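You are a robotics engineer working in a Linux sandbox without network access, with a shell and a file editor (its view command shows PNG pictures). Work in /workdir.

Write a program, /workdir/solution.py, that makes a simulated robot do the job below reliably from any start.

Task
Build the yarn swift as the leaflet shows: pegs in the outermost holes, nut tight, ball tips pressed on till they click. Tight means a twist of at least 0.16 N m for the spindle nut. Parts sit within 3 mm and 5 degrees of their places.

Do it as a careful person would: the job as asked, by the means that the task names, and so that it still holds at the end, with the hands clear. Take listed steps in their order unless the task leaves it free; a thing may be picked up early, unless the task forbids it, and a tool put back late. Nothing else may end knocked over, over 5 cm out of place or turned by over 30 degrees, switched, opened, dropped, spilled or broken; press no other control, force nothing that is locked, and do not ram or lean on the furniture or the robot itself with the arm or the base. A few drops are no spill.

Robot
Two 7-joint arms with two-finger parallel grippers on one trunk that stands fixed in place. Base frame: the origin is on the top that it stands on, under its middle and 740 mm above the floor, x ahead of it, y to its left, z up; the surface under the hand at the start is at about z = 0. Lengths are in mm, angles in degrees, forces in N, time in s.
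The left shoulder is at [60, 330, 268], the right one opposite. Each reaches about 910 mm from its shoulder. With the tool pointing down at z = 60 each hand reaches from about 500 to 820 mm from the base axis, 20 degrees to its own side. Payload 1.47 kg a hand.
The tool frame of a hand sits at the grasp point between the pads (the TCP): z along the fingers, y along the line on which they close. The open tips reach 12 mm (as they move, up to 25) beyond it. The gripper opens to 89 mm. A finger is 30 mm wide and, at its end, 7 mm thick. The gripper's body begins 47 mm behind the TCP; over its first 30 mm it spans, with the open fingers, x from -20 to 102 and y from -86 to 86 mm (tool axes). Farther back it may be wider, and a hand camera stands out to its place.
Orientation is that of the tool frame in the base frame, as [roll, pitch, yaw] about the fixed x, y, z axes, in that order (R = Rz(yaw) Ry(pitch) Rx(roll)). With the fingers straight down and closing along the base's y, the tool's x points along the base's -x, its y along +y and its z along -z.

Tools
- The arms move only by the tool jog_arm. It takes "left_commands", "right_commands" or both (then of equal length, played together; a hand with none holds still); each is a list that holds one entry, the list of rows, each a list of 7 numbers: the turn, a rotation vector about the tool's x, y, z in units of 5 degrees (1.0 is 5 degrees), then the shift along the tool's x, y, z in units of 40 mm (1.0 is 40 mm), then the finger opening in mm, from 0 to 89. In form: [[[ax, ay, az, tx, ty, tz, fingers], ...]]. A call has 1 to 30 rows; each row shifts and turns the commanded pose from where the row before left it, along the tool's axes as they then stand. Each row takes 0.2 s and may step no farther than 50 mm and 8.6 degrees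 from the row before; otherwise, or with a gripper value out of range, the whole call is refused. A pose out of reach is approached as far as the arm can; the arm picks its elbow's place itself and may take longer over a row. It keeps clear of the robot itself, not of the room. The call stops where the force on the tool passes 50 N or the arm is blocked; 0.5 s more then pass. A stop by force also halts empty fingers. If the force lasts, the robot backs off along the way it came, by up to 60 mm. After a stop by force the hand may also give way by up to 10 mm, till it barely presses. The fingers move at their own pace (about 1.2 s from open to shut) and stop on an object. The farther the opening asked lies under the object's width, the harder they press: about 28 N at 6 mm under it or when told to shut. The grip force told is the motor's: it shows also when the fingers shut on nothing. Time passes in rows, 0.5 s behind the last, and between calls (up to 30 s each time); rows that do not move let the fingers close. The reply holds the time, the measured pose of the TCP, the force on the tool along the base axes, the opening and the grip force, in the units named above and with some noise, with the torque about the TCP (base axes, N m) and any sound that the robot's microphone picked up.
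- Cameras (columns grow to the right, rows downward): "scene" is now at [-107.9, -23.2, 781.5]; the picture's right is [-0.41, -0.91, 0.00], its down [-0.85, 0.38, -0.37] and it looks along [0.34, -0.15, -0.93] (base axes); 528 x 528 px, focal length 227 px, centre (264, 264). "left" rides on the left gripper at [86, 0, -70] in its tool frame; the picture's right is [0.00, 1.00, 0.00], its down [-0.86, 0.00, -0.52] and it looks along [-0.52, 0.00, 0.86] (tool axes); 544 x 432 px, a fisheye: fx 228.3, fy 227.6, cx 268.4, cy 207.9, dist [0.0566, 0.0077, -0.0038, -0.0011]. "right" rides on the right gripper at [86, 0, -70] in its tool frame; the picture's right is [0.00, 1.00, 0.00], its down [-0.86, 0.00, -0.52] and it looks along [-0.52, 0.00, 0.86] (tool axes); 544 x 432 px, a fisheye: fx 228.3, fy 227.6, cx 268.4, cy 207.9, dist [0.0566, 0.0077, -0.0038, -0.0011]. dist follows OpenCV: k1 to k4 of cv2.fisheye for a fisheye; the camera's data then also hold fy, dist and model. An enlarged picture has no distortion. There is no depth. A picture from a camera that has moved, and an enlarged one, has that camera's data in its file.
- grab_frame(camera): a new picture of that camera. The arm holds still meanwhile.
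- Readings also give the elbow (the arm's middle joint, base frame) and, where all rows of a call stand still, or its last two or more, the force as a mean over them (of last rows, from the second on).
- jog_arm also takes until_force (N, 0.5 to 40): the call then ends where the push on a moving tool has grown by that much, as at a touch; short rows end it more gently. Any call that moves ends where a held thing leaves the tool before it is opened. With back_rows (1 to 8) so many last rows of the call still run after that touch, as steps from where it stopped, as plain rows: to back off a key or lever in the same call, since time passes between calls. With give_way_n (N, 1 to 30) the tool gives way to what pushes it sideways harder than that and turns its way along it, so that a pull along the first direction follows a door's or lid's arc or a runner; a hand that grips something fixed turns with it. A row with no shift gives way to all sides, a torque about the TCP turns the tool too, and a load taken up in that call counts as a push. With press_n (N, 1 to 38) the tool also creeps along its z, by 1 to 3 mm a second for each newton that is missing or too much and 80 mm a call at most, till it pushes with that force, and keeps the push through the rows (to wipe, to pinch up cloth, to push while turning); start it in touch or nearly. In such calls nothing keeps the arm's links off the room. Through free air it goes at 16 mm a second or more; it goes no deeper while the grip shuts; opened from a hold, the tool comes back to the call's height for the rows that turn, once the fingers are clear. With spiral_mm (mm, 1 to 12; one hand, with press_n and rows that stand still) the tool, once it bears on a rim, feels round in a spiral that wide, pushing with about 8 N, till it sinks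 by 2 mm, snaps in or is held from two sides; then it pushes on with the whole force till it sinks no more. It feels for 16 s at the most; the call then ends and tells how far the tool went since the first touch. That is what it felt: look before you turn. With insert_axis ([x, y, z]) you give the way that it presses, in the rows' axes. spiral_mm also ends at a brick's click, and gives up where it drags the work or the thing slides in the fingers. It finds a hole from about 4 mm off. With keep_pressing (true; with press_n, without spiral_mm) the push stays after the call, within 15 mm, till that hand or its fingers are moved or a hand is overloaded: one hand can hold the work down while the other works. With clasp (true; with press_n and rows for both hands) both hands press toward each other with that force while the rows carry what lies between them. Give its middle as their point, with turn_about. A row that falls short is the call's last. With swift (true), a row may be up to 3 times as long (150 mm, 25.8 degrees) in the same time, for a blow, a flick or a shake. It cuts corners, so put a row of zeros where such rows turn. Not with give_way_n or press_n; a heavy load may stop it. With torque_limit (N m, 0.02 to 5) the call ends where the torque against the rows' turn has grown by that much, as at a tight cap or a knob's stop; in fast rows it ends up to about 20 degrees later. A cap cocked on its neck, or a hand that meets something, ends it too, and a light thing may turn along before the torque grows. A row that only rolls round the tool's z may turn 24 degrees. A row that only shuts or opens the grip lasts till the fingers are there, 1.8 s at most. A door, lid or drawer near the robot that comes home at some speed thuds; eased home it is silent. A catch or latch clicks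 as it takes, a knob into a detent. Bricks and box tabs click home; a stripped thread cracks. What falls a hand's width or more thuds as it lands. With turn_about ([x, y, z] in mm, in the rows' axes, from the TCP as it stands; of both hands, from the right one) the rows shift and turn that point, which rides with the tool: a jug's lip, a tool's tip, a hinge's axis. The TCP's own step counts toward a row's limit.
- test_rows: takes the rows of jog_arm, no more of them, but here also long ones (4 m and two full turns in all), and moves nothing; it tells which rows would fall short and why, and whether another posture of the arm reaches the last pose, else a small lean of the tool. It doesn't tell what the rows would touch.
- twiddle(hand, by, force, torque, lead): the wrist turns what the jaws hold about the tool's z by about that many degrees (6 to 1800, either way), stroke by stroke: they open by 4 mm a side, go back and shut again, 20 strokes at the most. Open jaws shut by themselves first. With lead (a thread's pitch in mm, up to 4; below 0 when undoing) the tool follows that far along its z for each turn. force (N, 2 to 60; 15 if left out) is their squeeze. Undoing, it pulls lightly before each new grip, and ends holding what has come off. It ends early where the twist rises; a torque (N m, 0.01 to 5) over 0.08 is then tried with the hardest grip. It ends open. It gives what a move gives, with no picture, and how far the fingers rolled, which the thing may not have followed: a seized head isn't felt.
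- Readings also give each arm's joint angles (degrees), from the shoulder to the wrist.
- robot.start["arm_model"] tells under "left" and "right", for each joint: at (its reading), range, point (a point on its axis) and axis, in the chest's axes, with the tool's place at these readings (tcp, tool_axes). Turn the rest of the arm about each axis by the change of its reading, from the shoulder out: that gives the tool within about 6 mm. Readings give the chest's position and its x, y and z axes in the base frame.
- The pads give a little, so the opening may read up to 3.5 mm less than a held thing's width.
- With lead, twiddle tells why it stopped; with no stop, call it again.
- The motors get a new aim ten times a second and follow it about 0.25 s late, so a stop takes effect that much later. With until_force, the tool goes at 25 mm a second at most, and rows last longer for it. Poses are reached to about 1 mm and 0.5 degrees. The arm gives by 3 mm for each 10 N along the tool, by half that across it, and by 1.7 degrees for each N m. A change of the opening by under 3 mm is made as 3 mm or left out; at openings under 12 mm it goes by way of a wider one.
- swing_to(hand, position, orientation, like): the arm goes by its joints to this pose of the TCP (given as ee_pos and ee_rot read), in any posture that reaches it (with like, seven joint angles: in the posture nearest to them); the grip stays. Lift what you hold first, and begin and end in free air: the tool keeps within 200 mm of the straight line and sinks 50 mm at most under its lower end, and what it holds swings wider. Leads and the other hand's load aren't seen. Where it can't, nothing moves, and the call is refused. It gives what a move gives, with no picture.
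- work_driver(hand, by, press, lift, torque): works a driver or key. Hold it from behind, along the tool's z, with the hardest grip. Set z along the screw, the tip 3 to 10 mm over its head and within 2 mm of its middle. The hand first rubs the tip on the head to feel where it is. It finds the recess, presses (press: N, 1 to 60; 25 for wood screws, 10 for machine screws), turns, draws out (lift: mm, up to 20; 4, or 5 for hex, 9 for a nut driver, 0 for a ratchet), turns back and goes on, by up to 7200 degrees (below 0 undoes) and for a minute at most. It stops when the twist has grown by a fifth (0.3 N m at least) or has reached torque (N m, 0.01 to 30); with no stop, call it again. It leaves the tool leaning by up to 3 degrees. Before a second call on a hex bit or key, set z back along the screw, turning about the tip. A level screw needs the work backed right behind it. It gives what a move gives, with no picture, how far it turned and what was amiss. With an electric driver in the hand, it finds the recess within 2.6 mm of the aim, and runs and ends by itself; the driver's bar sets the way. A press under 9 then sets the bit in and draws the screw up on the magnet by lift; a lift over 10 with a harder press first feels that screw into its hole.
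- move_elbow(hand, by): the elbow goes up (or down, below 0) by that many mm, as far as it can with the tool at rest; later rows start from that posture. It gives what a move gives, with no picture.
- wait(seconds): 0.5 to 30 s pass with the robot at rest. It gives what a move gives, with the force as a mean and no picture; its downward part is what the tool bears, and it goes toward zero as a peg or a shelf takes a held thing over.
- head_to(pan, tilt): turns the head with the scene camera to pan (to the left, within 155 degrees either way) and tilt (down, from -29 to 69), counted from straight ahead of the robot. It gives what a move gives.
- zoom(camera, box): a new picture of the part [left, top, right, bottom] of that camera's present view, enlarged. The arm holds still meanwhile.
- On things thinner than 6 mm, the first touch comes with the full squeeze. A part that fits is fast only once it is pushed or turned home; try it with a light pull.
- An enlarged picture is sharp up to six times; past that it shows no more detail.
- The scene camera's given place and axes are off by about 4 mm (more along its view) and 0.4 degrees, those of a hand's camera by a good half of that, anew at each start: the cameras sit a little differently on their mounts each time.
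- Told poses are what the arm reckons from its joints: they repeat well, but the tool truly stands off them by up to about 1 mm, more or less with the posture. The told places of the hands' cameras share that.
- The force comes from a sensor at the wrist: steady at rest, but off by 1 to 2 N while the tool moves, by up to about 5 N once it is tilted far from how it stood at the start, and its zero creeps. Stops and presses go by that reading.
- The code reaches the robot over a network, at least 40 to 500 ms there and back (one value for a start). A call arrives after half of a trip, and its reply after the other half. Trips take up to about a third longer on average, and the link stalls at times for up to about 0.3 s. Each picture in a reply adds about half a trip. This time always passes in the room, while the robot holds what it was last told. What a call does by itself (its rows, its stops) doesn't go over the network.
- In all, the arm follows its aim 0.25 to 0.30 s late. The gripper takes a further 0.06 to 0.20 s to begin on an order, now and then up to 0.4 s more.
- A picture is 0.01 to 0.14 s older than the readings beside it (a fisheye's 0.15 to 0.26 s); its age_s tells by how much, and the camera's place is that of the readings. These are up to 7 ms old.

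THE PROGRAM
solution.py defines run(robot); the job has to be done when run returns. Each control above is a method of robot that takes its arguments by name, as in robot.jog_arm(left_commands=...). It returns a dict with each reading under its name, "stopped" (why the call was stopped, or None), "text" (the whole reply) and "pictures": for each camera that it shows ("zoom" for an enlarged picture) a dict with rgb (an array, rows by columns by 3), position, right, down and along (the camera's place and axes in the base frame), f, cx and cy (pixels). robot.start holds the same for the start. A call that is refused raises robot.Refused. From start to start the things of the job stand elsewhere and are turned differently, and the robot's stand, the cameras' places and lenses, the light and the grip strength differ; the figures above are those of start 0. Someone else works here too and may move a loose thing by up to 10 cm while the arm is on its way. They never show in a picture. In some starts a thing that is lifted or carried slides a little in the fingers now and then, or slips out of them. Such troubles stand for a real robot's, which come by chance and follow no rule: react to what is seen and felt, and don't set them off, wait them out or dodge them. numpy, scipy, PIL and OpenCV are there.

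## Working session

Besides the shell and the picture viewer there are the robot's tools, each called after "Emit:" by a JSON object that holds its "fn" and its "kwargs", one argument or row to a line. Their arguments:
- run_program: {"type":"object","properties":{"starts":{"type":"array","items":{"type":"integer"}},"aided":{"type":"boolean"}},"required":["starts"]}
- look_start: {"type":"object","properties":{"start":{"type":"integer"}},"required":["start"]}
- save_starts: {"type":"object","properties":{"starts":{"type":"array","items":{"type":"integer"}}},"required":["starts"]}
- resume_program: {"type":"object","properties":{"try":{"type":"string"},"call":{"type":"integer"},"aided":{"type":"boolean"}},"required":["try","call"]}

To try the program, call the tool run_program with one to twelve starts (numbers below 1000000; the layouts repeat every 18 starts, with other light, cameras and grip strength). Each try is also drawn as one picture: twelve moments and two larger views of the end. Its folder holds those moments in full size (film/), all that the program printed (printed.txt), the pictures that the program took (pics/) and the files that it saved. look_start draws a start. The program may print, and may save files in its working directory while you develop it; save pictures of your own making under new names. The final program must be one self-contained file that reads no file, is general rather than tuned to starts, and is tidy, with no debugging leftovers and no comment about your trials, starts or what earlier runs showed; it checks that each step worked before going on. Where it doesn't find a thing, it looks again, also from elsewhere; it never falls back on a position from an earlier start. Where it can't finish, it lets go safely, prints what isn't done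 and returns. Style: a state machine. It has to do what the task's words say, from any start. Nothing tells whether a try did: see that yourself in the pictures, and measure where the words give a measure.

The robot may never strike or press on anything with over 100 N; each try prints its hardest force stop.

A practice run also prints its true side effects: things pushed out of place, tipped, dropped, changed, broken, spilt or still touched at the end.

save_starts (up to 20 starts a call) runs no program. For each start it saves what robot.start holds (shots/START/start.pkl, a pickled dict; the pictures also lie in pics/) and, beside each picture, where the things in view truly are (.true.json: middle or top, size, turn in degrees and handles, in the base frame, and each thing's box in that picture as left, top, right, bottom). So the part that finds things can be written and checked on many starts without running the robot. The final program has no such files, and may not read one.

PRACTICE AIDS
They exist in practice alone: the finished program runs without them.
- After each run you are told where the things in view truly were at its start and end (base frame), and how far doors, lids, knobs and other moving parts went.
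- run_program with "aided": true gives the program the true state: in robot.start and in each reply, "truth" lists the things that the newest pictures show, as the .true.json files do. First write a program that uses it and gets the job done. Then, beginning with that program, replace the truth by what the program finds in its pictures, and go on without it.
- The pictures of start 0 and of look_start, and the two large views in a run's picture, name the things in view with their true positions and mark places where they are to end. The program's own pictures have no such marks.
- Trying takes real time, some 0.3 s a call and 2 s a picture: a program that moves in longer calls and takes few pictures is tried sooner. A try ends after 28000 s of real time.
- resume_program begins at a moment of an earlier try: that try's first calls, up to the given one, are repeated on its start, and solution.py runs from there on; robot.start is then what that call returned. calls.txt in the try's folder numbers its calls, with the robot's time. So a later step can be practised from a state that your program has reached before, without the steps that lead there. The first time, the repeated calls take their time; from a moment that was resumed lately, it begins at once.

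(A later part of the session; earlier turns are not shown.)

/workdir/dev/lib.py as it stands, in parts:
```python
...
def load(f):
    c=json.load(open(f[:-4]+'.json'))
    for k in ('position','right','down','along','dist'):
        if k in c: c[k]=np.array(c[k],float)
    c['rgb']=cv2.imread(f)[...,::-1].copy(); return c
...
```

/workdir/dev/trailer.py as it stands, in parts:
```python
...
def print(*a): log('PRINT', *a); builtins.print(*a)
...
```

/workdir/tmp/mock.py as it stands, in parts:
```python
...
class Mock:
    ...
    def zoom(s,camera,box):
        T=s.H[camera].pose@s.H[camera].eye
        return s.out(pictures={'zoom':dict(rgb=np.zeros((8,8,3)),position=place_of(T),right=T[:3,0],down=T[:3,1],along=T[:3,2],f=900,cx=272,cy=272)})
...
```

Emit:
{"fn": "run_program", "kwargs": {
  "starts": [112,113,114,115,116,117,118,119,120,121,122,123]
}}

```text
start 112: the program ran to its end; ended at 1188 s after 717 calls; force stops 0; side effects: none; picture: runs/049_start112/film.png
truly, at the start (base frame, mm): 
truly, at the end (base frame, mm): swift base middle [273.0, -306.0, 58.0], turned -126.0 degrees; cross foot middle [272.0, -306.0, 11.0], turned -36.0 degrees; spacer column middle [272.0, -306.0, 42.0], turned 6.0 degrees; bearing ring middle [273.0, -307.0, 92.0], turned 4.0 degrees; swift arm middle [273.0, -306.0, 79.0], turned 53.0 degrees; swift arm middle [273.0, -306.0, 79.0], turned -37.0 degrees; yarn peg middle [113.0, -186.0, 130.0], turned 54.0 degrees; yarn peg middle [433.0, -426.0, 130.0], turned -44.0 degrees; yarn peg middle [154.0, -466.0, 130.0], turned -97.0 degrees; yarn peg middle [393.0, -146.0, 130.0], turned -23.0 degrees; spindle nut middle [273.0, -306.0, 105.0], turned 134.0 degrees; ball tip middle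 [393.0, -146.0, 189.0], turned 120.0 degrees; ball tip middle [433.0, -426.0, 189.0], turned 54.0 degrees; ball tip middle [114.0, -186.0, 190.0], turned 148.0 degrees; ball tip middle [154.0, -465.0, 190.0], turned 11.0 degrees
The yarn swift is built.

start 113: the program ran to its end; ended at 1190 s after 767 calls; force stops 0; side effects: none; picture: runs/049_start113/film.png
truly, at the start (base frame, mm): 
truly, at the end (base frame, mm): swift base middle [283.0, 389.0, 58.0], turned -112.0 degrees; cross foot middle [283.0, 389.0, 11.0], turned 158.0 degrees; spacer column middle [283.0, 389.0, 42.0], turned 6.0 degrees; bearing ring middle [284.0, 389.0, 92.0], turned 20.0 degrees; bearing ring middle [283.0, 389.0, 66.0], turned 10.0 degrees; swift arm middle [284.0, 389.0, 79.0], turned 68.0 degrees; swift arm middle [284.0, 389.0, 79.0], turned -22.0 degrees; yarn peg middle [99.0, 465.0, 130.0], turned 68.0 degrees; yarn peg middle [469.0, 314.0, 130.0], turned -23.0 degrees; yarn peg middle [359.0, 574.0, 130.0], turned 7.0 degrees; yarn peg middle [208.0, 204.0, 130.0], turned -83.0 degrees; spindle nut middle [283.0, 389.0, 105.0], turned 46.0 degrees; ball tip middle [99.0, 466.0, 189.0], turned 176.0 degrees; ball tip middle [359.0, 574.0, 189.0], turned 76.0 degrees; ball tip middle [469.0, 314.0, 189.0], turned 103.0 degrees; ball tip middle [208.0, 204.0, 190.0], turned 15.0 degrees
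The yarn swift is built.

start 114: the program ran to its end; ended at 1510 s after 732 calls; force stops 0; side effects: none; picture: runs/049_start114/film.png
truly, at the start (base frame, mm): 
truly, at the end (base frame, mm): swift base middle [272.0, -298.0, 58.0], turned -125.0 degrees; cross foot middle [271.0, -298.0, 11.0], turned -35.0 degrees; spacer column middle [272.0, -298.0, 42.0], turned -48.0 degrees; bearing ring middle [272.0, -299.0, 92.0], turned 9.0 degrees; swift arm middle [273.0, -298.0, 79.0], turned 54.0 degrees; swift arm middle [273.0, -298.0, 79.0], turned -36.0 degrees; yarn peg middle [111.0, -181.0, 130.0], turned 52.0 degrees; yarn peg middle [435.0, -415.0, 130.0], turned -97.0 degrees; yarn peg middle [155.0, -460.0, 130.0], turned -95.0 degrees; yarn peg middle [390.0, -137.0, 130.0], turned -20.0 degrees; spindle nut middle [272.0, -298.0, 105.0], turned 58.0 degrees; ball tip middle [111.0, -181.0, 189.0], turned 163.0 degrees; ball tip middle [435.0, -415.0, 189.0], turned 41.0 degrees; ball tip middle [390.0, -137.0, 189.0], turned 89.0 degrees; ball tip middle [155.0, -460.0, 190.0], turned -7.0 degrees
The yarn swift is built.

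start 115: the program ran to its end; ended at 1235 s after 730 calls; force stops 0; side effects: none; picture: runs/049_start115/film.png
truly, at the start (base frame, mm): 
truly, at the end (base frame, mm): swift base middle [279.0, -283.0, 58.0], turned -28.0 degrees; cross foot middle [278.0, -283.0, 11.0], turned 62.0 degrees; spacer column middle [278.0, -283.0, 42.0], turned -54.0 degrees; bearing ring middle [279.0, -282.0, 92.0], turned 21.0 degrees; swift arm middle [279.0, -283.0, 79.0], turned -29.0 degrees; swift arm middle [279.0, -283.0, 79.0], turned 62.0 degrees; yarn peg middle [373.0, -107.0, 130.0], turned 45.0 degrees; yarn peg middle [185.0, -459.0, 130.0], turned -44.0 degrees; yarn peg middle [104.0, -187.0, 130.0], turned 61.0 degrees; yarn peg middle [454.0, -378.0, 130.0], turned -14.0 degrees; spindle nut middle [279.0, -283.0, 105.0], turned 64.0 degrees; ball tip middle [453.0, -378.0, 190.0], turned 100.0 degrees; ball tip middle [185.0, -459.0, 190.0], turned 17.0 degrees; ball tip middle [104.0, -187.0, 189.0], turned 159.0 degrees; ball tip middle [373.0, -107.0, 189.0], turned 72.0 degrees
the right hand was stopped: stopped in row 12 (right hand): the force on the tool changed by as much as was asked; the commanded pose now lies on the row's line, as far along as the tool got
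The yarn swift is built.

start 116: the program ran to its end; ended at 1246 s after 749 calls; force stops 0; side effects: none; picture: runs/049_start116/film.png
truly, at the start (base frame, mm): 
truly, at the end (base frame, mm): swift base middle [289.0, 329.0, 58.0], turned -133.0 degrees; cross foot middle [289.0, 330.0, 11.0], turned -43.0 degrees; spacer column middle [289.0, 329.0, 42.0], turned -57.0 degrees; bearing ring middle [290.0, 329.0, 92.0], turned -23.0 degrees; bearing ring middle [289.0, 329.0, 66.0], turned -39.0 degrees; swift arm middle [290.0, 329.0, 79.0], turned 44.0 degrees; swift arm middle [290.0, 330.0, 79.0], turned -46.0 degrees; yarn peg middle [430.0, 187.0, 130.0], turned -32.0 degrees; yarn peg middle [150.0, 472.0, 130.0], turned 29.0 degrees; yarn peg middle [146.0, 190.0, 130.0], turned -92.0 degrees; yarn peg middle [433.0, 469.0, 130.0], turned -14.0 degrees; spindle nut middle [289.0, 329.0, 105.0], turned 54.0 degrees; ball tip middle [430.0, 187.0, 189.0], turned 85.0 degrees; ball tip middle [150.0, 473.0, 189.0], turned 124.0 degrees; ball tip middle [146.0, 190.0, 189.0], turned -18.0 degrees; ball tip middle [433.0, 469.0, 189.0], turned 60.0 degrees
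The yarn swift is built.

start 117: the program ran to its end; ended at 1163 s after 746 calls; force stops 0; side effects: none; picture: runs/049_start117/film.png
truly, at the start (base frame, mm): 
truly, at the end (base frame, mm): swift base middle [296.0, 322.0, 58.0], turned -134.0 degrees; cross foot middle [296.0, 322.0, 11.0], turned 136.0 degrees; spacer column middle [296.0, 322.0, 42.0], turned -65.0 degrees; bearing ring middle [296.0, 322.0, 92.0], turned -7.0 degrees; swift arm middle [297.0, 322.0, 79.0], turned 43.0 degrees; swift arm middle [297.0, 322.0, 79.0], turned -47.0 degrees; yarn peg middle [160.0, 467.0, 130.0], turned 13.0 degrees; yarn peg middle [434.0, 177.0, 130.0], turned -62.0 degrees; yarn peg middle [441.0, 459.0, 130.0], turned -31.0 degrees; yarn peg middle [152.0, 185.0, 130.0], turned -107.0 degrees; spindle nut middle [296.0, 322.0, 105.0], turned -57.0 degrees; ball tip middle [434.0, 178.0, 189.0], turned 66.0 degrees; ball tip middle [160.0, 468.0, 189.0], turned 130.0 degrees; ball tip middle [152.0, 185.0, 189.0], turned 21.0 degrees; ball tip middle [441.0, 459.0, 189.0], turned 105.0 degrees
the fingers did not close on the ball
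The yarn swift is built.

start 118: the program ran to its end; ended at 686 s after 456 calls; force stops 0; side effects: none; picture: runs/049_start118/film.png
truly, at the start (base frame, mm): 
truly, at the end (base frame, mm): swift base middle [323.0, 194.0, 58.0], turned -54.0 degrees; cross foot middle [323.0, 194.0, 11.0], turned 36.0 degrees; spacer column middle [323.0, 194.0, 42.0], turned -70.0 degrees; bearing ring middle [107.0, -250.0, 4.0], turned -94.0 degrees; swift arm middle [323.0, 193.0, 79.0], turned -54.0 degrees; swift arm middle [323.0, 193.0, 79.0], turned 36.0 degrees; yarn peg middle [204.0, -34.0, 64.0], turned -87.0 degrees; yarn peg middle [258.0, -32.0, 64.0], turned -87.0 degrees; yarn peg middle [313.0, -29.0, 64.0], turned -87.0 degrees; yarn peg middle [368.0, -27.0, 64.0], turned -87.0 degrees; spindle nut middle [41.0, -123.0, 8.0], turned -21.0 degrees; ball tip middle [128.0, -93.0, 12.0], turned 22.0 degrees; ball tip middle [169.0, -201.0, 12.0], turned 0.0 degrees; ball tip middle [209.0, -136.0, 12.0], turned -9.0 degrees; ball tip middle [273.0, -107.0, 12.0], turned 13.0 degrees
the fingers did not close on the washer
the right hand was stopped: fell short
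the right hand was stopped: fell short
the right hand was stopped: fell short
the right hand was stopped: fell short
the right hand was stopped: fell short
the right hand was stopped: fell short
the washer was not found
the washer is not where it was seen
the washer was not found
the washer was not found
the washer was not found
Not done: washer, nut, peg, peg, peg, peg, ball, ball, ball, ball

start 119: the program ran to its end; ended at 1451 s after 809 calls; force stops 0; side effects: none; picture: runs/049_start119/film.png
truly, at the start (base frame, mm): 
truly, at the end (base frame, mm): swift base middle [277.0, 265.0, 58.0], turned -63.0 degrees; cross foot middle [277.0, 265.0, 11.0], turned -153.0 degrees; spacer column middle [277.0, 265.0, 42.0], turned -27.0 degrees; bearing ring middle [278.0, 265.0, 92.0], turned -46.0 degrees; swift arm middle [277.0, 265.0, 79.0], turned -62.0 degrees; swift arm middle [278.0, 264.0, 79.0], turned 28.0 degrees; yarn peg middle [101.0, 171.0, 130.0], turned -123.0 degrees; yarn peg middle [454.0, 359.0, 130.0], turned -48.0 degrees; yarn peg middle [184.0, 441.0, 130.0], turned -17.0 degrees; yarn peg middle [371.0, 88.0, 130.0], turned -122.0 degrees; spindle nut middle [277.0, 265.0, 105.0], turned 48.0 degrees; ball tip middle [102.0, 171.0, 190.0], turned 31.0 degrees; ball tip middle [454.0, 359.0, 189.0], turned 83.0 degrees; ball tip middle [371.0, 89.0, 189.0], turned 43.0 degrees; ball tip middle [184.0, 441.0, 189.0], turned 105.0 degrees
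the left hand was stopped: stopped in row 12 (left hand): the force on the tool changed by as much as was asked; the commanded pose now lies on the row's line, as far along as the tool got
the left hand was stopped: stopped in row 10 (left hand): the held thing left the tool; the commanded pose is now the measured one
The yarn swift is built.

start 120: the program ran to its end; ended at 1481 s after 919 calls; force stops 0; side effects: none; picture: runs/049_start120/film.png
truly, at the start (base frame, mm): 
truly, at the end (base frame, mm): swift base middle [318.0, -127.0, 58.0], turned -147.0 degrees; cross foot middle [317.0, -127.0, 11.0], turned -57.0 degrees; spacer column middle [317.0, -127.0, 42.0], turned 7.0 degrees; bearing ring middle [318.0, -127.0, 92.0], turned 33.0 degrees; swift arm middle [318.0, -127.0, 79.0], turned 32.0 degrees; swift arm middle [318.0, -127.0, 79.0], turned -57.0 degrees; yarn peg middle [209.0, 40.0, 129.0], turned 62.0 degrees; yarn peg middle [427.0, -294.0, 130.0], turned 16.0 degrees; yarn peg middle [148.0, -231.0, 130.0], turned 15.0 degrees; yarn peg middle [489.0, -23.0, 130.0], turned -20.0 degrees; spindle nut middle [318.0, -127.0, 105.0], turned 14.0 degrees; ball tip middle [148.0, -231.0, 190.0], turned 166.0 degrees; ball tip middle [427.0, -294.0, 189.0], turned 84.0 degrees; ball tip middle [209.0, 40.0, 189.0], turned -1.0 degrees; ball tip middle [489.0, -23.0, 190.0], turned 64.0 degrees
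the ball does not go home
the ball is not in its place
the ball is not where it was seen
The yarn swift is built.

start 121: the program ran to its end; ended at 1441 s after 841 calls; force stops 0; side effects: none; picture: runs/049_start121/film.png
truly, at the start (base frame, mm): 
truly, at the end (base frame, mm): swift base middle [267.0, 250.0, 58.0], turned -67.0 degrees; cross foot middle [267.0, 250.0, 11.0], turned 23.0 degrees; spacer column middle [267.0, 250.0, 42.0], turned -64.0 degrees; bearing ring middle [268.0, 250.0, 92.0], turned 167.0 degrees; bearing ring middle [267.0, 249.0, 66.0], turned -4.0 degrees; swift arm middle [268.0, 249.0, 79.0], turned -65.0 degrees; swift arm middle [268.0, 249.0, 79.0], turned 23.0 degrees; yarn peg middle [84.0, 170.0, 130.0], turned -83.0 degrees; yarn peg middle [451.0, 328.0, 130.0], turned -8.0 degrees; yarn peg middle [184.0, 431.0, 130.0], turned 25.0 degrees; yarn peg middle [351.0, 67.0, 130.0], turned -67.0 degrees; spindle nut middle [267.0, 250.0, 105.0], turned 78.0 degrees; ball tip middle [84.0, 170.0, 189.0], turned 21.0 degrees; ball tip middle [451.0, 328.0, 189.0], turned 77.0 degrees; ball tip middle [184.0, 431.0, 190.0], turned 102.0 degrees; ball tip middle [351.0, 67.0, 189.0], turned 63.0 degrees
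the left hand was stopped: stopped in row 10 (left hand): the held thing left the tool; the commanded pose is now the measured one
the nut cannot be brought to its place from where it seems to lie
The yarn swift is built.

start 122: the program ran to its end; ended at 1222 s after 726 calls; force stops 0; side effects: none; picture: runs/049_start122/film.png
truly, at the start (base frame, mm): 
truly, at the end (base frame, mm): swift base middle [276.0, 357.0, 58.0], turned -39.0 degrees; cross foot middle [276.0, 357.0, 11.0], turned -129.0 degrees; spacer column middle [276.0, 357.0, 42.0], turned -24.0 degrees; bearing ring middle [276.0, 357.0, 66.0], turned -16.0 degrees; bearing ring middle [277.0, 357.0, 92.0], turned -22.0 degrees; swift arm middle [277.0, 357.0, 79.0], turned -37.0 degrees; swift arm middle [277.0, 357.0, 79.0], turned 51.0 degrees; yarn peg middle [436.0, 235.0, 130.0], turned -23.0 degrees; yarn peg middle [402.0, 512.0, 130.0], turned 5.0 degrees; yarn peg middle [118.0, 478.0, 130.0], turned 36.0 degrees; yarn peg middle [151.0, 201.0, 130.0], turned -101.0 degrees; spindle nut middle [276.0, 357.0, 105.0], turned 105.0 degrees; ball tip middle [119.0, 478.0, 190.0], turned 165.0 degrees; ball tip middle [436.0, 235.0, 189.0], turned 94.0 degrees; ball tip middle [402.0, 512.0, 190.0], turned 101.0 degrees; ball tip middle [151.0, 201.0, 189.0], turned -28.0 degrees
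The yarn swift is built.

start 123: the program ran to its end; ended at 1281 s after 722 calls; force stops 0; side effects: none; picture: runs/049_start123/film.png
truly, at the start (base frame, mm): 
truly, at the end (base frame, mm): swift base middle [281.0, -388.0, 58.0], turned -64.0 degrees; cross foot middle [280.0, -387.0, 11.0], turned 26.0 degrees; spacer column middle [280.0, -388.0, 42.0], turned -35.0 degrees; bearing ring middle [281.0, -387.0, 92.0], turned 17.0 degrees; bearing ring middle [281.0, -388.0, 66.0], turned -47.0 degrees; swift arm middle [281.0, -388.0, 79.0], turned -64.0 degrees; swift arm middle [281.0, -388.0, 79.0], turned 26.0 degrees; yarn peg middle [101.0, -474.0, 130.0], turned -95.0 degrees; yarn peg middle [461.0, -301.0, 130.0], turned -19.0 degrees; yarn peg middle [194.0, -207.0, 130.0], turned 11.0 degrees; yarn peg middle [367.0, -567.0, 130.0], turned -80.0 degrees; spindle nut middle [281.0, -388.0, 105.0], turned 92.0 degrees; ball tip middle [101.0, -475.0, 190.0], turned 34.0 degrees; ball tip middle [461.0, -301.0, 189.0], turned 77.0 degrees; ball tip middle [367.0, -567.0, 190.0], turned 35.0 degrees; ball tip middle [194.0, -207.0, 189.0], turned 47.0 degrees
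The yarn swift is built.
```

```bash
cd /workdir; ls runs/049_start118; ls runs/049_start118/pics | tail -40; sed -n 330,460p runs/049_start118/calls.txt | cut -c1-260
```

```text
calls.txt
film
film.png
pics
printed.txt
solution.py
431_zoom.json
431_zoom.png
433_zoom.json
433_zoom.png
435_zoom.json
435_zoom.png
439_zoom.json
439_zoom.png
440_zoom.json
440_zoom.png
449_zoom.json
449_zoom.png
455_zoom.json
455_zoom.png
459_zoom.json
459_zoom.png
463_zoom.json
463_zoom.png
466_zoom.json
466_zoom.png
470_zoom.json
470_zoom.png
474_zoom.json
474_zoom.png
478_zoom.json
478_zoom.png
480_zoom.json
480_zoom.png
482_zoom.json
482_zoom.png
486_zoom.json
486_zoom.png
489_zoom.json
489_zoom.png
493_zoom.json
493_zoom.png
495_zoom.json
495_zoom.png
498_zoom.json
498_zoom.png
330 499.2 s zoom
331 500.3 s swing_to
332 500.4 s zoom
333 502.1 s swing_to
334 503.8 s swing_to
335 505.5 s swing_to
336 505.5 s zoom
337 507.4 s swing_to
338 509.8 s swing_to
339 509.8 s zoom
340 512.1 s jog_arm
341 514.2 s swing_to
342 516.2 s swing_to
343 516.2 s zoom
344 516.6 s zoom
345 518.9 s swing_to
346 520.7 s swing_to
347 528.1 s swing_to
348 529.4 s jog_arm
349 530.6 s jog_arm
350 531.9 s jog_arm
351 533.1 s jog_arm
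352 534.3 s jog_arm
353 535.3 s jog_arm
354 535.4 s zoom
355 536.4 s jog_arm
356 537.2 s jog_arm
357 538.0 s jog_arm
358 538.9 s jog_arm
359 540.9 s swing_to
360 541.0 s zoom
361 542.4 s swing_to
362 542.5 s zoom
363 544.2 s swing_to
364 546.3 s swing_to
365 548.2 s swing_to
366 548.3 s zoom
367 550.5 s swing_to
368 550.5 s zoom
369 552.5 s swing_to
370 552.5 s zoom
371 554.1 s jog_arm
372 554.9 s jog_arm
373 555.9 s swing_to
374 556.0 s zoom
375 558.1 s swing_to
376 560.0 s swing_to
377 560.0 s zoom
378 562.8 s swing_to
379 564.5 s swing_to
380 567.1 s swing_to
381 567.2 s zoom
382 569.8 s swing_to
383 569.9 s zoom
384 571.6 s swing_to
385 571.7 s zoom
386 574.2 s jog_arm
387 577.3 s swing_to
388 577.4 s zoom
389 577.8 s zoom
390 592.1 s swing_to
391 593.9 s swing_to
392 602.4 s swing_to
393 604.6 s swing_to
394 606.2 s swing_to
395 607.5 s swing_to
396 609.1 s jog_arm
397 609.2 s zoom
398 610.2 s jog_arm
399 611.0 s jog_arm
400 613.9 s swing_to
401 617.7 s swing_to
402 618.7 s swing_to
403 618.8 s zoom
404 621.6 s swing_to
405 623.6 s swing_to
406 626.1 s swing_to
407 626.1 s zoom
408 628.7 s swing_to
409 631.2 s swing_to
410 632.9 s swing_to
411 633.0 s zoom
412 635.5 s swing_to
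413 637.2 s swing_to
414 637.3 s zoom
415 639.4 s jog_arm
416 640.2 s jog_arm
417 641.1 s swing_to
418 641.1 s zoom
419 643.2 s swing_to
420 645.0 s swing_to
421 645.1 s zoom
422 646.8 s swing_to
423 648.8 s swing_to
424 651.5 s swing_to
425 651.6 s zoom
426 653.9 s swing_to
427 654.0 s zoom
428 656.7 s swing_to
429 656.8 s zoom
430 658.3 s jog_arm
431 659.1 s jog_arm
432 660.9 s swing_to
433 660.9 s zoom
434 663.0 s swing_to
435 665.7 s swing_to
436 665.8 s zoom
437 667.8 s swing_to
438 670.4 s swing_to
439 672.3 s swing_to
440 672.4 s zoom
441 675.0 s swing_to
442 675.1 s zoom
443 677.5 s swing_to
444 677.5 s zoom
445 679.9 s jog_arm
446 680.7 s jog_arm
447 682.1 s jog_arm
448 683.0 s jog_arm
449 683.8 s jog_arm
450 685.7 s swing_to
```

View /workdir/runs/049_start118/film.png

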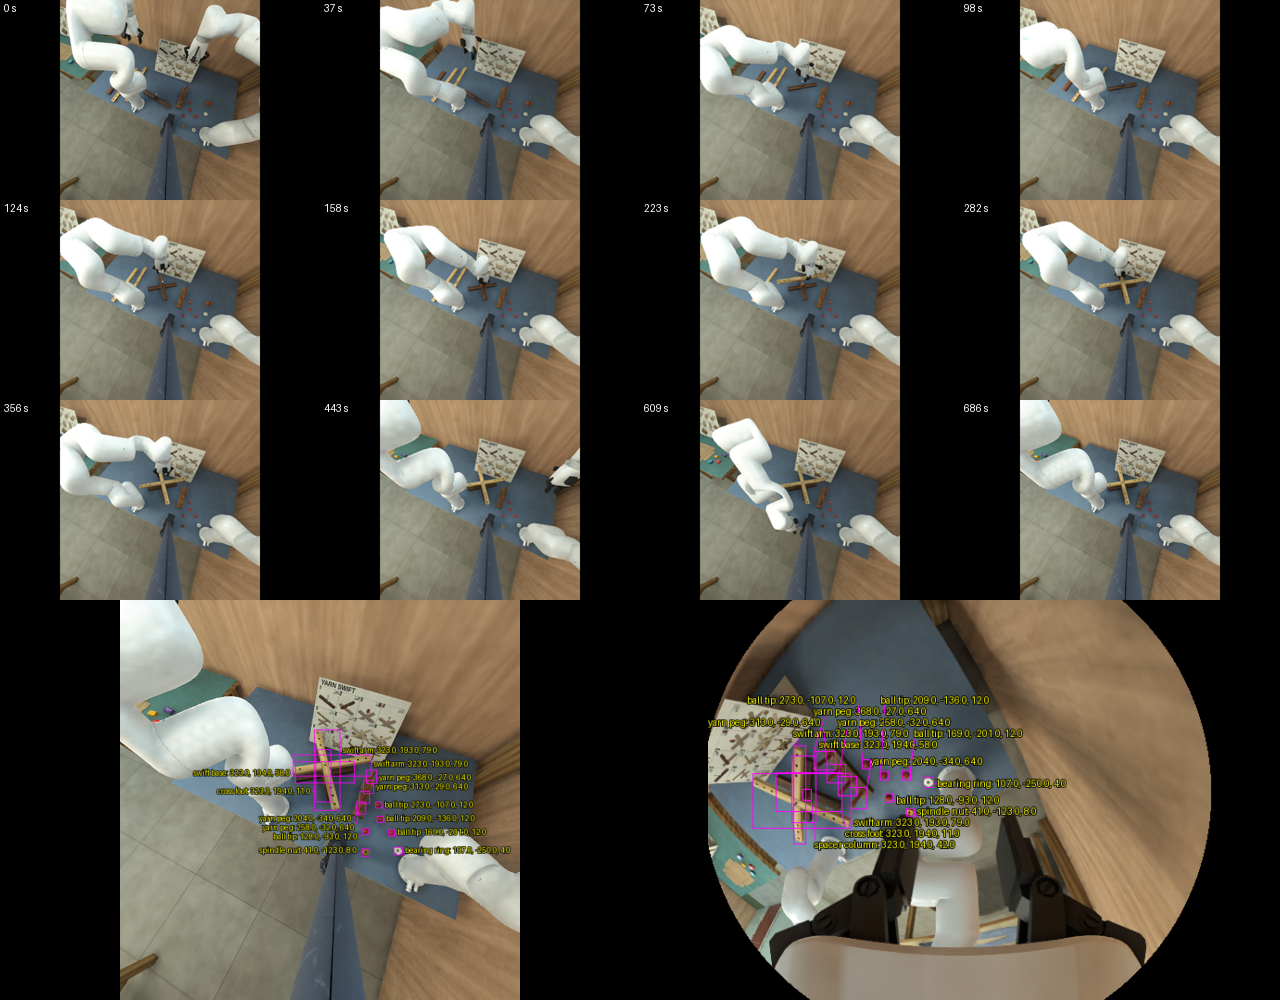

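```bash
cd /workdir; python3 - <<'E'
import json,glob,numpy as np
for f in sorted(glob.glob('runs/049_start118/pics/*zoom.json')):
    d=json.load(open(f))
    print(f.split('/')[-1], np.round(d['position']), np.round(d['along'],2), np.round(d['down'],2), round(d['f']))
E
sed -n 205,330p runs/049_start118/calls.txt | awk '{printf "%s:%s:%s  ",$1,$2,$4} END{print ""}'; cat dev/lib.py | head -60; cat tmp/mock.py | head -80
```

```text
004_zoom.json [ 396. -249.  500.] [-0.51  0.   -0.86] [-0.86  0.    0.51] 334
005_zoom.json [ 397. -249.  500.] [-0.52  0.   -0.86] [-0.86  0.    0.52] 290
010_zoom.json [395. 200. 499.] [-0.52 -0.   -0.86] [-0.86 -0.    0.52] 330
011_zoom.json [396. 201. 499.] [-0.52 -0.   -0.86] [-0.86 -0.    0.52] 290
014_zoom.json [397. 650. 499.] [-0.52 -0.   -0.86] [-0.86 -0.    0.52] 330
016_zoom.json [396. 650. 499.] [-0.52 -0.   -0.86] [-0.86 -0.    0.52] 290
021_zoom.json [244. 100. 201.] [-0.42  0.58 -0.69] [-0.41  0.56  0.72] 627
043_zoom.json [259. 138. 240.] [ 0.38  0.35 -0.85] [0.63 0.58 0.52] 1015
046_zoom.json [398. 158. 239.] [-0.46  0.23 -0.86] [-0.76  0.39  0.52] 1016
048_zoom.json [331. 281. 239.] [-0.06 -0.51 -0.86] [-0.11 -0.85  0.52] 1016
050_zoom.json [332. 206. 230.] [-0.38 -0.35 -0.86] [-0.63 -0.58  0.52] 692
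055_zoom.json [328. 656. 166.] [-0.52 -0.02 -0.86] [-0.86 -0.02  0.52] 754
064_zoom.json [328. 658.  97.] [-0.51 -0.02 -0.86] [-0.86 -0.03  0.51] 788
065_zoom.json [328. 658.  97.] [-0.51 -0.02 -0.86] [-0.86 -0.03  0.51] 336
071_zoom.json [448. 285. 241.] [-0.42 -0.3  -0.86] [-0.69 -0.5   0.52] 788
072_zoom.json [448. 285. 241.] [-0.42 -0.31 -0.86] [-0.69 -0.5   0.52] 337
087_zoom.json [448. 286. 234.] [-0.42 -0.31 -0.86] [-0.69 -0.5   0.52] 1523
088_zoom.json [448. 286. 234.] [-0.42 -0.3  -0.86] [-0.69 -0.5   0.52] 1146
091_zoom.json [ 410. -318.  191.] [-0.45  0.26 -0.85] [-0.74  0.43  0.52] 1193
100_zoom.json [ 410. -318.  121.] [-0.45  0.26 -0.85] [-0.74  0.43  0.52] 711
104_zoom.json [409. 205. 298.] [-0.51 -0.05 -0.86] [-0.85 -0.09  0.51] 711
105_zoom.json [409. 205. 298.] [-0.51 -0.05 -0.86] [-0.85 -0.08  0.51] 1675
116_zoom.json [408. 203. 235.] [-0.51 -0.05 -0.86] [-0.85 -0.08  0.51] 1555
117_zoom.json [408. 203. 235.] [-0.51 -0.05 -0.86] [-0.85 -0.08  0.51] 1273
121_zoom.json [ 319. -278.  156.] [-0.62 -0.   -0.79] [-0.79  0.    0.62] 1292
131_zoom.json [ 320. -278.   86.] [-0.62 -0.   -0.79] [-0.79  0.    0.62] 796
135_zoom.json [396. 248. 243.] [-0.5  -0.37 -0.79] [-0.64 -0.46  0.62] 796
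137_zoom.json [396. 247. 243.] [-0.5  -0.37 -0.79] [-0.64 -0.46  0.62] 1640
146_zoom.json [396. 247. 224.] [-0.5  -0.36 -0.79] [-0.64 -0.46  0.61] 1483
147_zoom.json [396. 247. 224.] [-0.5  -0.36 -0.79] [-0.64 -0.46  0.62] 1155
151_zoom.json [383. 462. 166.] [-0.52 -0.03 -0.86] [-0.85 -0.05  0.52] 719
159_zoom.json [384. 462.  96.] [-0.52 -0.03 -0.86] [-0.85 -0.05  0.52] 740
160_zoom.json [384. 462.  96.] [-0.52 -0.03 -0.86] [-0.85 -0.05  0.52] 290
166_zoom.json [400.  89. 241.] [-0.3   0.42 -0.86] [-0.5   0.7   0.52] 740
167_zoom.json [400.  89. 241.] [-0.3   0.42 -0.86] [-0.5   0.7   0.52] 290
178_zoom.json [401.  88. 235.] [-0.3   0.42 -0.86] [-0.5   0.69  0.52] 1594
179_zoom.json [401.  88. 234.] [-0.3   0.42 -0.86] [-0.5   0.69  0.52] 820
183_zoom.json [328. 550. 166.] [-0.51  0.01 -0.86] [-0.86  0.02  0.51] 719
193_zoom.json [327. 550.  96.] [-0.51  0.01 -0.86] [-0.86  0.02  0.51] 740
194_zoom.json [327. 550.  96.] [-0.51  0.01 -0.86] [-0.86  0.02  0.51] 290
201_zoom.json [429. 270. 241.] [-0.42 -0.3  -0.86] [-0.7  -0.5   0.51] 740
202_zoom.json [429. 270. 241.] [-0.42 -0.3  -0.86] [-0.7  -0.5   0.51] 290
217_zoom.json [429. 270. 234.] [-0.42 -0.3  -0.86] [-0.69 -0.5   0.52] 1596
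218_zoom.json [429. 270. 234.] [-0.42 -0.3  -0.85] [-0.69 -0.5   0.52] 820
225_zoom.json [  47. -111.  124.] [ 0.   -0.85 -0.53] [-0.   -0.53  0.85] 1121
237_zoom.json [ 397. -220.  500.] [-0.52 -0.   -0.86] [-0.86 -0.    0.52] 290
242_zoom.json [393. 243. 269.] [-0.42 -0.3  -0.86] [-0.7  -0.5   0.52] 1691
243_zoom.json [393. 244. 269.] [-0.42 -0.3  -0.86] [-0.7  -0.5   0.52] 290
255_zoom.json [ 167. -150.  115.] [-0.46 -0.77 -0.44] [-0.23 -0.38  0.9 ] 1080
261_zoom.json [ 396. -246.  500.] [-0.51  0.   -0.86] [-0.86  0.    0.51] 290
267_zoom.json [393. 244. 270.] [-0.42 -0.3  -0.86] [-0.7  -0.5   0.52] 1691
268_zoom.json [393. 244. 270.] [-0.42 -0.3  -0.86] [-0.7  -0.5   0.52] 290
279_zoom.json [ 166. -150.  116.] [-0.46 -0.77 -0.44] [-0.23 -0.37  0.9 ] 1100
286_zoom.json [ 396. -243.  500.] [-0.52 -0.   -0.86] [-0.86 -0.    0.52] 290
291_zoom.json [393. 244. 270.] [-0.42 -0.3  -0.86] [-0.69 -0.5   0.52] 1691
292_zoom.json [393. 244. 270.] [-0.42 -0.3  -0.86] [-0.69 -0.5   0.52] 290
304_zoom.json [ 166. -150.  115.] [-0.46 -0.77 -0.44] [-0.23 -0.38  0.9 ] 1076
310_zoom.json [ 396. -244.  499.] [-0.52 -0.   -0.86] [-0.86  0.    0.52] 290
312_zoom.json [ 336. -308.  500.] [-0.52 -0.   -0.86] [-0.86  0.    0.52] 290
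317_zoom.json [335.  20. 500.] [-0.51  0.   -0.86] [-0.86  0.    0.51] 290
319_zoom.json [335. 361. 500.] [-0.51 -0.   -0.86] [-0.86 -0.    0.51] 290
321_zoom.json [336. 690. 500.] [-0.52  0.   -0.86] [-0.86  0.    0.52] 290
325_zoom.json [393. 244. 270.] [-0.42 -0.3  -0.86] [-0.7  -0.5   0.51] 1691
326_zoom.json [393. 244. 270.] [-0.42 -0.3  -0.86] [-0.7  -0.5   0.51] 290
338_zoom.json [ 167. -149.  116.] [-0.46 -0.77 -0.44] [-0.23 -0.38  0.9 ] 1102
344_zoom.json [ 397. -244.  500.] [-0.52 -0.   -0.86] [-0.86  0.    0.52] 290
346_zoom.json [ 467. -178.  500.] [-0.52 -0.   -0.86] [-0.86  0.    0.52] 290
350_zoom.json [465. 110. 500.] [-0.52  0.   -0.86] [-0.86 -0.    0.52] 290
352_zoom.json [465. 401. 500.] [-0.52 -0.   -0.86] [-0.86 -0.    0.52] 290
355_zoom.json [465. 691. 500.] [-0.52 -0.   -0.86] [-0.86 -0.    0.52] 290
358_zoom.json [393. 244. 270.] [-0.42 -0.3  -0.86] [-0.7  -0.5   0.52] 1691
359_zoom.json [394. 244. 270.] [-0.42 -0.3  -0.86] [-0.7  -0.5   0.52] 290
371_zoom.json [ 167. -150.  116.] [-0.46 -0.77 -0.44] [-0.23 -0.38  0.9 ] 1100
377_zoom.json [ 397. -245.  499.] [-0.51 -0.   -0.86] [-0.86  0.    0.51] 290
379_zoom.json [ 396. -248.  500.] [-0.51 -0.   -0.86] [-0.86  0.    0.51] 290
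383_zoom.json [395. 199. 499.] [-0.51  0.01 -0.86] [-0.86  0.    0.51] 290
386_zoom.json [396. 649. 500.] [-0.51  0.   -0.86] [-0.86  0.    0.51] 290
390_zoom.json [393. 244. 270.] [-0.42 -0.3  -0.86] [-0.7  -0.49  0.52] 1691
391_zoom.json [392. 244. 269.] [-0.42 -0.3  -0.86] [-0.7  -0.5   0.51] 290
403_zoom.json [ 166. -151.  116.] [-0.46 -0.77 -0.44] [-0.23 -0.38  0.9 ] 1076
409_zoom.json [ 397. -246.  500.] [-0.52 -0.   -0.86] [-0.86  0.    0.52] 290
411_zoom.json [ 336. -309.  500.] [-0.52 -0.   -0.86] [-0.86  0.    0.52] 290
416_zoom.json [334.  20. 500.] [-0.51 -0.   -0.86] [-0.86  0.    0.51] 290
418_zoom.json [335. 360. 500.] [-0.52  0.   -0.86] [-0.86 -0.    0.52] 290
420_zoom.json [335. 691. 499.] [-0.52 -0.   -0.86] [-0.86  0.    0.52] 290
424_zoom.json [396. 680. 500.] [-0.52  0.   -0.86] [-0.86  0.    0.52] 290
427_zoom.json [ 467. -188.  500.] [-0.52  0.   -0.86] [-0.86  0.    0.52] 290
431_zoom.json [465. 101. 500.] [-0.51 -0.   -0.86] [-0.86  0.    0.51] 290
433_zoom.json [466. 390. 500.] [-0.51 -0.   -0.86] [-0.86  0.    0.51] 290
435_zoom.json [465. 681. 500.] [-0.51 -0.   -0.86] [-0.86  0.    0.51] 290
439_zoom.json [392. 244. 270.] [-0.42 -0.3  -0.86] [-0.69 -0.5   0.52] 1691
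440_zoom.json [392. 244. 270.] [-0.42 -0.3  -0.86] [-0.69 -0.5   0.52] 290
449_zoom.json [-124.  167.  148.] [ 0.48 -0.49 -0.73] [ 0.51 -0.52  0.69] 1248
455_zoom.json [395.  98. 500.] [-0.51 -0.   -0.86] [-0.86  0.    0.51] 290
459_zoom.json [ 397. -258.  501.] [-0.51 -0.   -0.86] [-0.86  0.    0.51] 290
463_zoom.json [395. 190. 500.] [-0.52  0.   -0.86] [-0.86 -0.    0.52] 290
466_zoom.json [396. 640. 500.] [-0.51 -0.   -0.86] [-0.86 -0.    0.51] 290
470_zoom.json [395. 641. 500.] [-0.52 -0.   -0.86] [-0.86 -0.    0.52] 290
474_zoom.json [ 336. -318.  500.] [-0.51  0.   -0.86] [-0.86  0.    0.51] 290
478_zoom.json [335.  11. 500.] [-0.52 -0.   -0.86] [-0.86 -0.    0.52] 290
480_zoom.json [335. 352. 500.] [-0.51 -0.   -0.86] [-0.86 -0.    0.51] 290
482_zoom.json [336. 680. 500.] [-0.51 -0.   -0.86] [-0.86 -0.    0.51] 290
486_zoom.json [394. 681. 499.] [-0.51 -0.   -0.86] [-0.86 -0.    0.51] 290
489_zoom.json [ 467. -189.  501.] [-0.52 -0.   -0.86] [-0.86  0.    0.52] 290
493_zoom.json [465. 101. 500.] [-0.52 -0.   -0.86] [-0.86 -0.    0.52] 290
495_zoom.json [466. 390. 500.] [-0.52  0.   -0.86] [-0.86 -0.    0.52] 290
498_zoom.json [466. 679. 499.] [-0.52  0.   -0.86] [-0.86 -0.    0.52] 290
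205:321.1:swing_to  206:322.8:swing_to  207:325.2:swing_to  208:325.3:zoom  209:325.7:zoom  210:327.9:swing_to  211:329.7:swing_to  212:336.3:swing_to  213:337.6:jog_arm  214:338.8:jog_arm  215:340.0:jog_arm  216:341.3:jog_arm  217:342.5:jog_arm  218:343.5:jog_arm  219:343.6:zoom  220:344.6:jog_arm  221:345.4:jog_arm  222:346.3:jog_arm  223:347.1:jog_arm  224:349.1:swing_to  225:349.2:zoom  226:350.4:jog_arm  227:352.2:swing_to  228:353.9:swing_to  229:355.5:swing_to  230:355.6:zoom  231:356.0:zoom  232:358.3:swing_to  233:359.9:swing_to  234:366.6:swing_to  235:367.9:jog_arm  236:369.1:jog_arm  237:370.5:jog_arm  238:371.9:jog_arm  239:373.1:jog_arm  240:374.1:jog_arm  241:374.2:zoom  242:375.2:jog_arm  243:376.0:jog_arm  244:376.8:jog_arm  245:377.6:jog_arm  246:380.4:swing_to  247:380.4:zoom  248:381.6:jog_arm  249:383.4:swing_to  250:385.1:swing_to  251:386.7:swing_to  252:386.8:zoom  253:387.2:zoom  254:389.6:swing_to  255:391.3:swing_to  256:397.7:swing_to  257:399.8:jog_arm  258:401.1:jog_arm  259:402.3:jog_arm  260:403.5:jog_arm  261:404.7:jog_arm  262:405.8:jog_arm  263:405.8:zoom  264:406.8:jog_arm  265:407.6:jog_arm  266:408.5:jog_arm  267:409.3:jog_arm  268:412.0:swing_to  269:412.1:zoom  270:414.2:swing_to  271:414.2:zoom  272:415.9:swing_to  273:418.0:swing_to  274:420.0:swing_to  275:420.0:zoom  276:422.2:swing_to  277:422.3:zoom  278:425.0:swing_to  279:425.1:zoom  280:427.7:jog_arm  281:429.9:swing_to  282:431.9:swing_to  283:432.0:zoom  284:432.4:zoom  285:434.7:swing_to  286:436.4:swing_to  287:443.4:swing_to  288:444.7:jog_arm  289:445.9:jog_arm  290:447.1:jog_arm  291:448.4:jog_arm  292:449.6:jog_arm  293:450.6:jog_arm  294:450.7:zoom  295:451.6:jog_arm  296:452.5:jog_arm  297:453.3:jog_arm  298:454.2:jog_arm  299:457.0:swing_to  300:457.0:zoom  301:458.6:swing_to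  302:458.6:zoom  303:460.7:swing_to  304:462.5:swing_to  305:464.3:swing_to  306:464.4:zoom  307:466.2:swing_to  308:466.3:zoom  309:468.0:swing_to  310:468.1:zoom  311:469.8:jog_arm  312:472.8:swing_to  313:472.9:zoom  314:473.3:zoom  315:475.7:swing_to  316:477.5:swing_to  317:485.6:swing_to  318:486.9:jog_arm  319:488.2:jog_arm  320:489.4:jog_arm  321:490.6:jog_arm  322:491.9:jog_arm  323:492.9:jog_arm  324:493.0:zoom  325:493.9:jog_arm  326:494.8:jog_arm  327:495.6:jog_arm  328:496.4:jog_arm  329:499.1:swing_to  330:499.2:zoom  
import glob, json, sys, time, pickle, os
for _f in sorted(glob.glob('/workdir/src/*.py')): exec(compile(open(_f).read(), _f, 'exec'))
np.set_printoptions(precision=2, suppress=True, linewidth=160)
def load(f):
    c=json.load(open(f[:-4]+'.json'))
    for k in ('position','right','down','along','dist'):
        if k in c: c[k]=np.array(c[k],float)
    c['rgb']=cv2.imread(f)[...,::-1].copy(); return c
def pic(run,i,mount=np.eye(4)): return Picture(load(glob.glob(f'/workdir/runs/{run}*/pics/{i:03d}_*.png')[0]),mount)
def draw(p,solids,pose,text=''):
    im=p.rgb.astype(np.uint8)[...,::-1].copy(); t=Trace(p,solids,pose)
    for u in t.pixels: cv2.circle(im,tuple(int(v*16) for v in u),22,(0,255,0),-1,cv2.LINE_AA,4)
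    cv2.putText(im,text,(4,22),0,.7,(0,255,255),2); return im
def sheet(ims,cols,size,out='/workdir/tmp/a.png'):
    ims=[cv2.resize(i,(size,size*i.shape[0]//i.shape[1]),interpolation=cv2.INTER_AREA) for i in ims]
    ims+=[0*ims[0]]*(-len(ims)%cols)
    cv2.imwrite(out,np.vstack([np.hstack(ims[i:i+cols]) for i in range(0,len(ims),cols)]))
class FakeRobot:
    class Refused(Exception): pass
    def __init__(s,st): s.start=pickle.load(open(f'/workdir/shots/{st}/start.pkl','rb'))
def fake_room(st):
    r=FakeRobot(st); rd={k:v for k,v in r.start.items() if k!='pictures'}
    hands=[Hand(r,n,rd) for n in('left','right')]; room=Room(hands,pickle.load(open('/workdir/tmp/sides.pkl','rb'))[st]); room.parts=[]
    L=pickle.load(open('/workdir/tmp/layouts.pkl','rb'))[st]
    for k,v in L.items():
        v=sorted(v,key=lambda p:p[1,3]); names={'foot':['base','foot'],'arm':['lower arm','upper arm']}.get(k,[k]*4)
        room.parts+=[Part(n,p) for n,p in zip(names,v)]
    room.parts+=[Part('peg',L['rack'][0]@frame((x,0,22))) for x in RACK_PLACES]
    return room
def topview(room,extra=(),text=''):
    im=np.full((300,620,3),255,np.uint8); y0=room.table_sides[1]+60
    def px(p): return (int((y0-p[1])*.4),int((650-p[0])*.4))
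    def box(o,c):
        h=np.array(o.half,float)
        if h[0]==0 and abs(o.pose[2,2])<.5: cv2.line(im,px(carry(o.pose,-h)),px(carry(o.pose,h)),(0,160,0),5)
        elif h[0]==0: cv2.circle(im,px(place_of(o.pose)),int(o.radius*.4),c,1)
        else: cv2.polylines(im,[cv2.convexHull(np.array([px(carry(o.pose,h*[a,b,d])) for a in(-1,1) for b in(-1,1) for d in(-1,1)]))],True,c,1)
    for o in room.walls()+MAST+room.columns(): box(o,(0,0,0))
    for p in room.parts:
        for o in obstacles_of(p.name,p.pose): box(o,(0,0,200) if p.name=='ball' else (150,80,0))
    for n,p in extra:
        for o in obstacles_of(n,p): box(o,(0,160,0))
    cv2.putText(im,text,(4,18),0,.55,(0,0,0),1); return im
def state(run,call):
    G=globals()
    class U(pickle.Unpickler):
        def persistent_load(s,i): return None if i=='robot' else G[i]
    return U(open(glob.glob(f'/workdir/runs/{run}*/state_{call:04d}.pkl')[0],'rb')).load()[0]
def logged(run,n):
    """picture, solids, guess, result of a logged fit"""
    d=glob.glob(f'/workdir/runs/{run}*')[0]
    rec=[r for r in pickle.load(open(d+'/fits.pkl','rb')) if r[0]==n][0]; told,pose,gr=rec[2][0]
    best=None
    for f in glob.glob(d+'/pics/*zoom.json'):
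        c=json.load(open(f)); e=norm(np.array(c['position'])-place_of(told))+norm(np.array(c['along'])-told[:3,2])*50
        if e<.5:
            P=Picture(load(f[:-5]+'.png'),inv(told)@pose,gr); k=(abs(P.project(carry(rec[4],[0,0,np.mean([s[1][0] if s[0]=='Drum' else 10 for s in rec[7]])]))-272).max())
            if best is None or k<best[0]: best=(k,P)
    return best[1],[globals()[a](*b) for a,b in rec[7]],rec[3],rec[4]
from scipy.spatial import cKDTree
# kinematic stand-in for the robot, to shake out slips of the pen; injects random troubles
exec(open('dev/lib.py').read())
import traceback,random
class Mock:
    class Refused(Exception): pass
    def __init__(s,st,p): s.start=pickle.load(open(f'shots/{st}/start.pkl','rb')); s.r={k:v for k,v in s.start.items() if k!='pictures'}; s.p=p; s.n=0
    def set(s,n,P,q=None):
        h=s.H[n]; s.r[n+'_ee_pos']=place_of(P); s.r[n+'_ee_rot']=Rot.from_matrix(P[:3,:3]).as_euler('xyz',degrees=True)
        if q is None:
            q,ok=h.chain.inverse(P); q=q[0]
            if not ok[0]: print('   out of reach',n,place_of(P).round(),q.round(),traceback.extract_stack()[-6].name,traceback.extract_stack()[-5].name)
        s.r[n+'_joint angles']=q
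    def out(s,stopped=None,**k): s.n+=1; return dict(s.r,stopped=stopped,text='',**k)
    def swing_to(s,hand,position,orientation,like): s.set(hand,frame(position,Rot.from_euler('xyz',orientation,degrees=True).as_matrix()),np.array(like)); return s.out()
    def jog_arm(s,left_commands=None,right_commands=None,**o):
        n='left' if left_commands else 'right'; rows=np.array((left_commands or right_commands)[0]); assert 1<=len(rows)<=30
        P=s.H[n].aim
        for r in rows:
            assert norm(r[3:6])*40<=50 and norm(r[:3])*5<=8.6,r
            P=P@nudge([*(r[3:6]*40),*(r[:3]*5)])
        s.set(n,P); w=rows[-1,6]; j=s.job; who=[f.name for f in traceback.extract_stack()]
        if w>0: s.r[n+'_width'],s.r[n+'_finger_force']=w,0
        elif 'close_on_part' in who: s.r[n+'_width'],s.r[n+'_finger_force']=j.move.width-1,26
        elif s.r[n+'_finger_force']<1 or s.H[n].load and random.random()<s.p/10: s.r[n+'_width'],s.r[n+'_finger_force']=0,20
        if 'tighten' in who: s.r[n+'_ft_torque']=[0,0,s.r[n+'_ft_torque'][2]+.05]
        return s.out('touch' if 'drag' in who and o.get('until_force')==3 else None)
    def twiddle(s,hand,**k): s.set(hand,s.job.move.put); s.r[hand+'_width'],s.r[hand+'_finger_force']=38,0; return s.out('tight')
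    def zoom(s,camera,box):
        T=s.H[camera].pose@s.H[camera].eye
        return s.out(pictures={'zoom':dict(rgb=np.zeros((8,8,3)),position=place_of(T),right=T[:3,0],down=T[:3,1],along=T[:3,2],f=900,cx=272,cy=272)})
def mock(st,p=0,seed=0):
    global fit_rest,fit,shows,fit_mount,turn_of,best_fit,sight,table_sides
    random.seed(seed); truth=fake_room(st); m=Mock(st,p); job=Job.__new__(Job)
    table_sides=lambda pics:truth.table_sides
    job.__init__(m); m.H={h.name:h for h in job.hands}; m.job=job
    fit=lambda pics,sol,g,*a:Fit(g,.9 if random.random()>p else .1,[]); fit_mount=lambda a,b,g:(np.eye(4),g); turn_of=lambda a,b:random.uniform(-12,8)*(not job.squarings); best_fit=lambda f:next(iter(f))
    def fit_rest(pic,part):
        if part.fallen or getattr(part,'tossed',0)==len(part.misses): return Fit(part.pose,.9,[])
        part.tossed=len(part.misses); t=random.choice(RESTS[part.name]); print('   tossed',part.name,t)
        return Fit(part.ground@upright((0,0,0),random.uniform(0,360)*(not part.kind.length))@resting(part.name,t),.9,[])
    def shows(pic,sol,pose): return .9 if not (isinstance(sol[0],Notch) or sol is SPINDLE) or job.part.name in('base','lower arm') else .1
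    def sight(pic,kind): return [Sighting(1.3,q.pose) for q in truth.parts if q.kind.patch==kind!='peg']+[Sighting(1.3,upright((random.uniform(100,450),random.uniform(-500,400),0),random.uniform(0,360)))]*(kind=='peg')
    f=Push.__dict__.get('_f',Push.follow); Push._f=f
    def follow(s,poses):
        f(s,poses); s.force=max(0,(12-s.lead[2])*.9); s.height=max(s.lead[2]*1.0,0); s.drift=[0,0]
        if job.part.name=='ball' and s.force>12: s.hand.clicked=True
    Push.follow=follow
    job.run(job.survey); print(st,seed,'built',len(job.built),'calls',m.n,flush=True)
_travel=Room.travel
def travel(room,h,goal):
    q,ok=h.chain.inverse(goal); c=room.clearance(h,q,room.obstacles(h),gripper_balls(h.width))[0]
    if c<0: print('   tight goal %.0f'%c,h.name,place_of(goal).round(),traceback.extract_stack()[-3].name)
    _travel(room,h,goal)
Room.travel=travel
if __name__=='__main__':
    for a in sys.argv[2:]: mock(int(a),float(sys.argv[1]),int(a))
```

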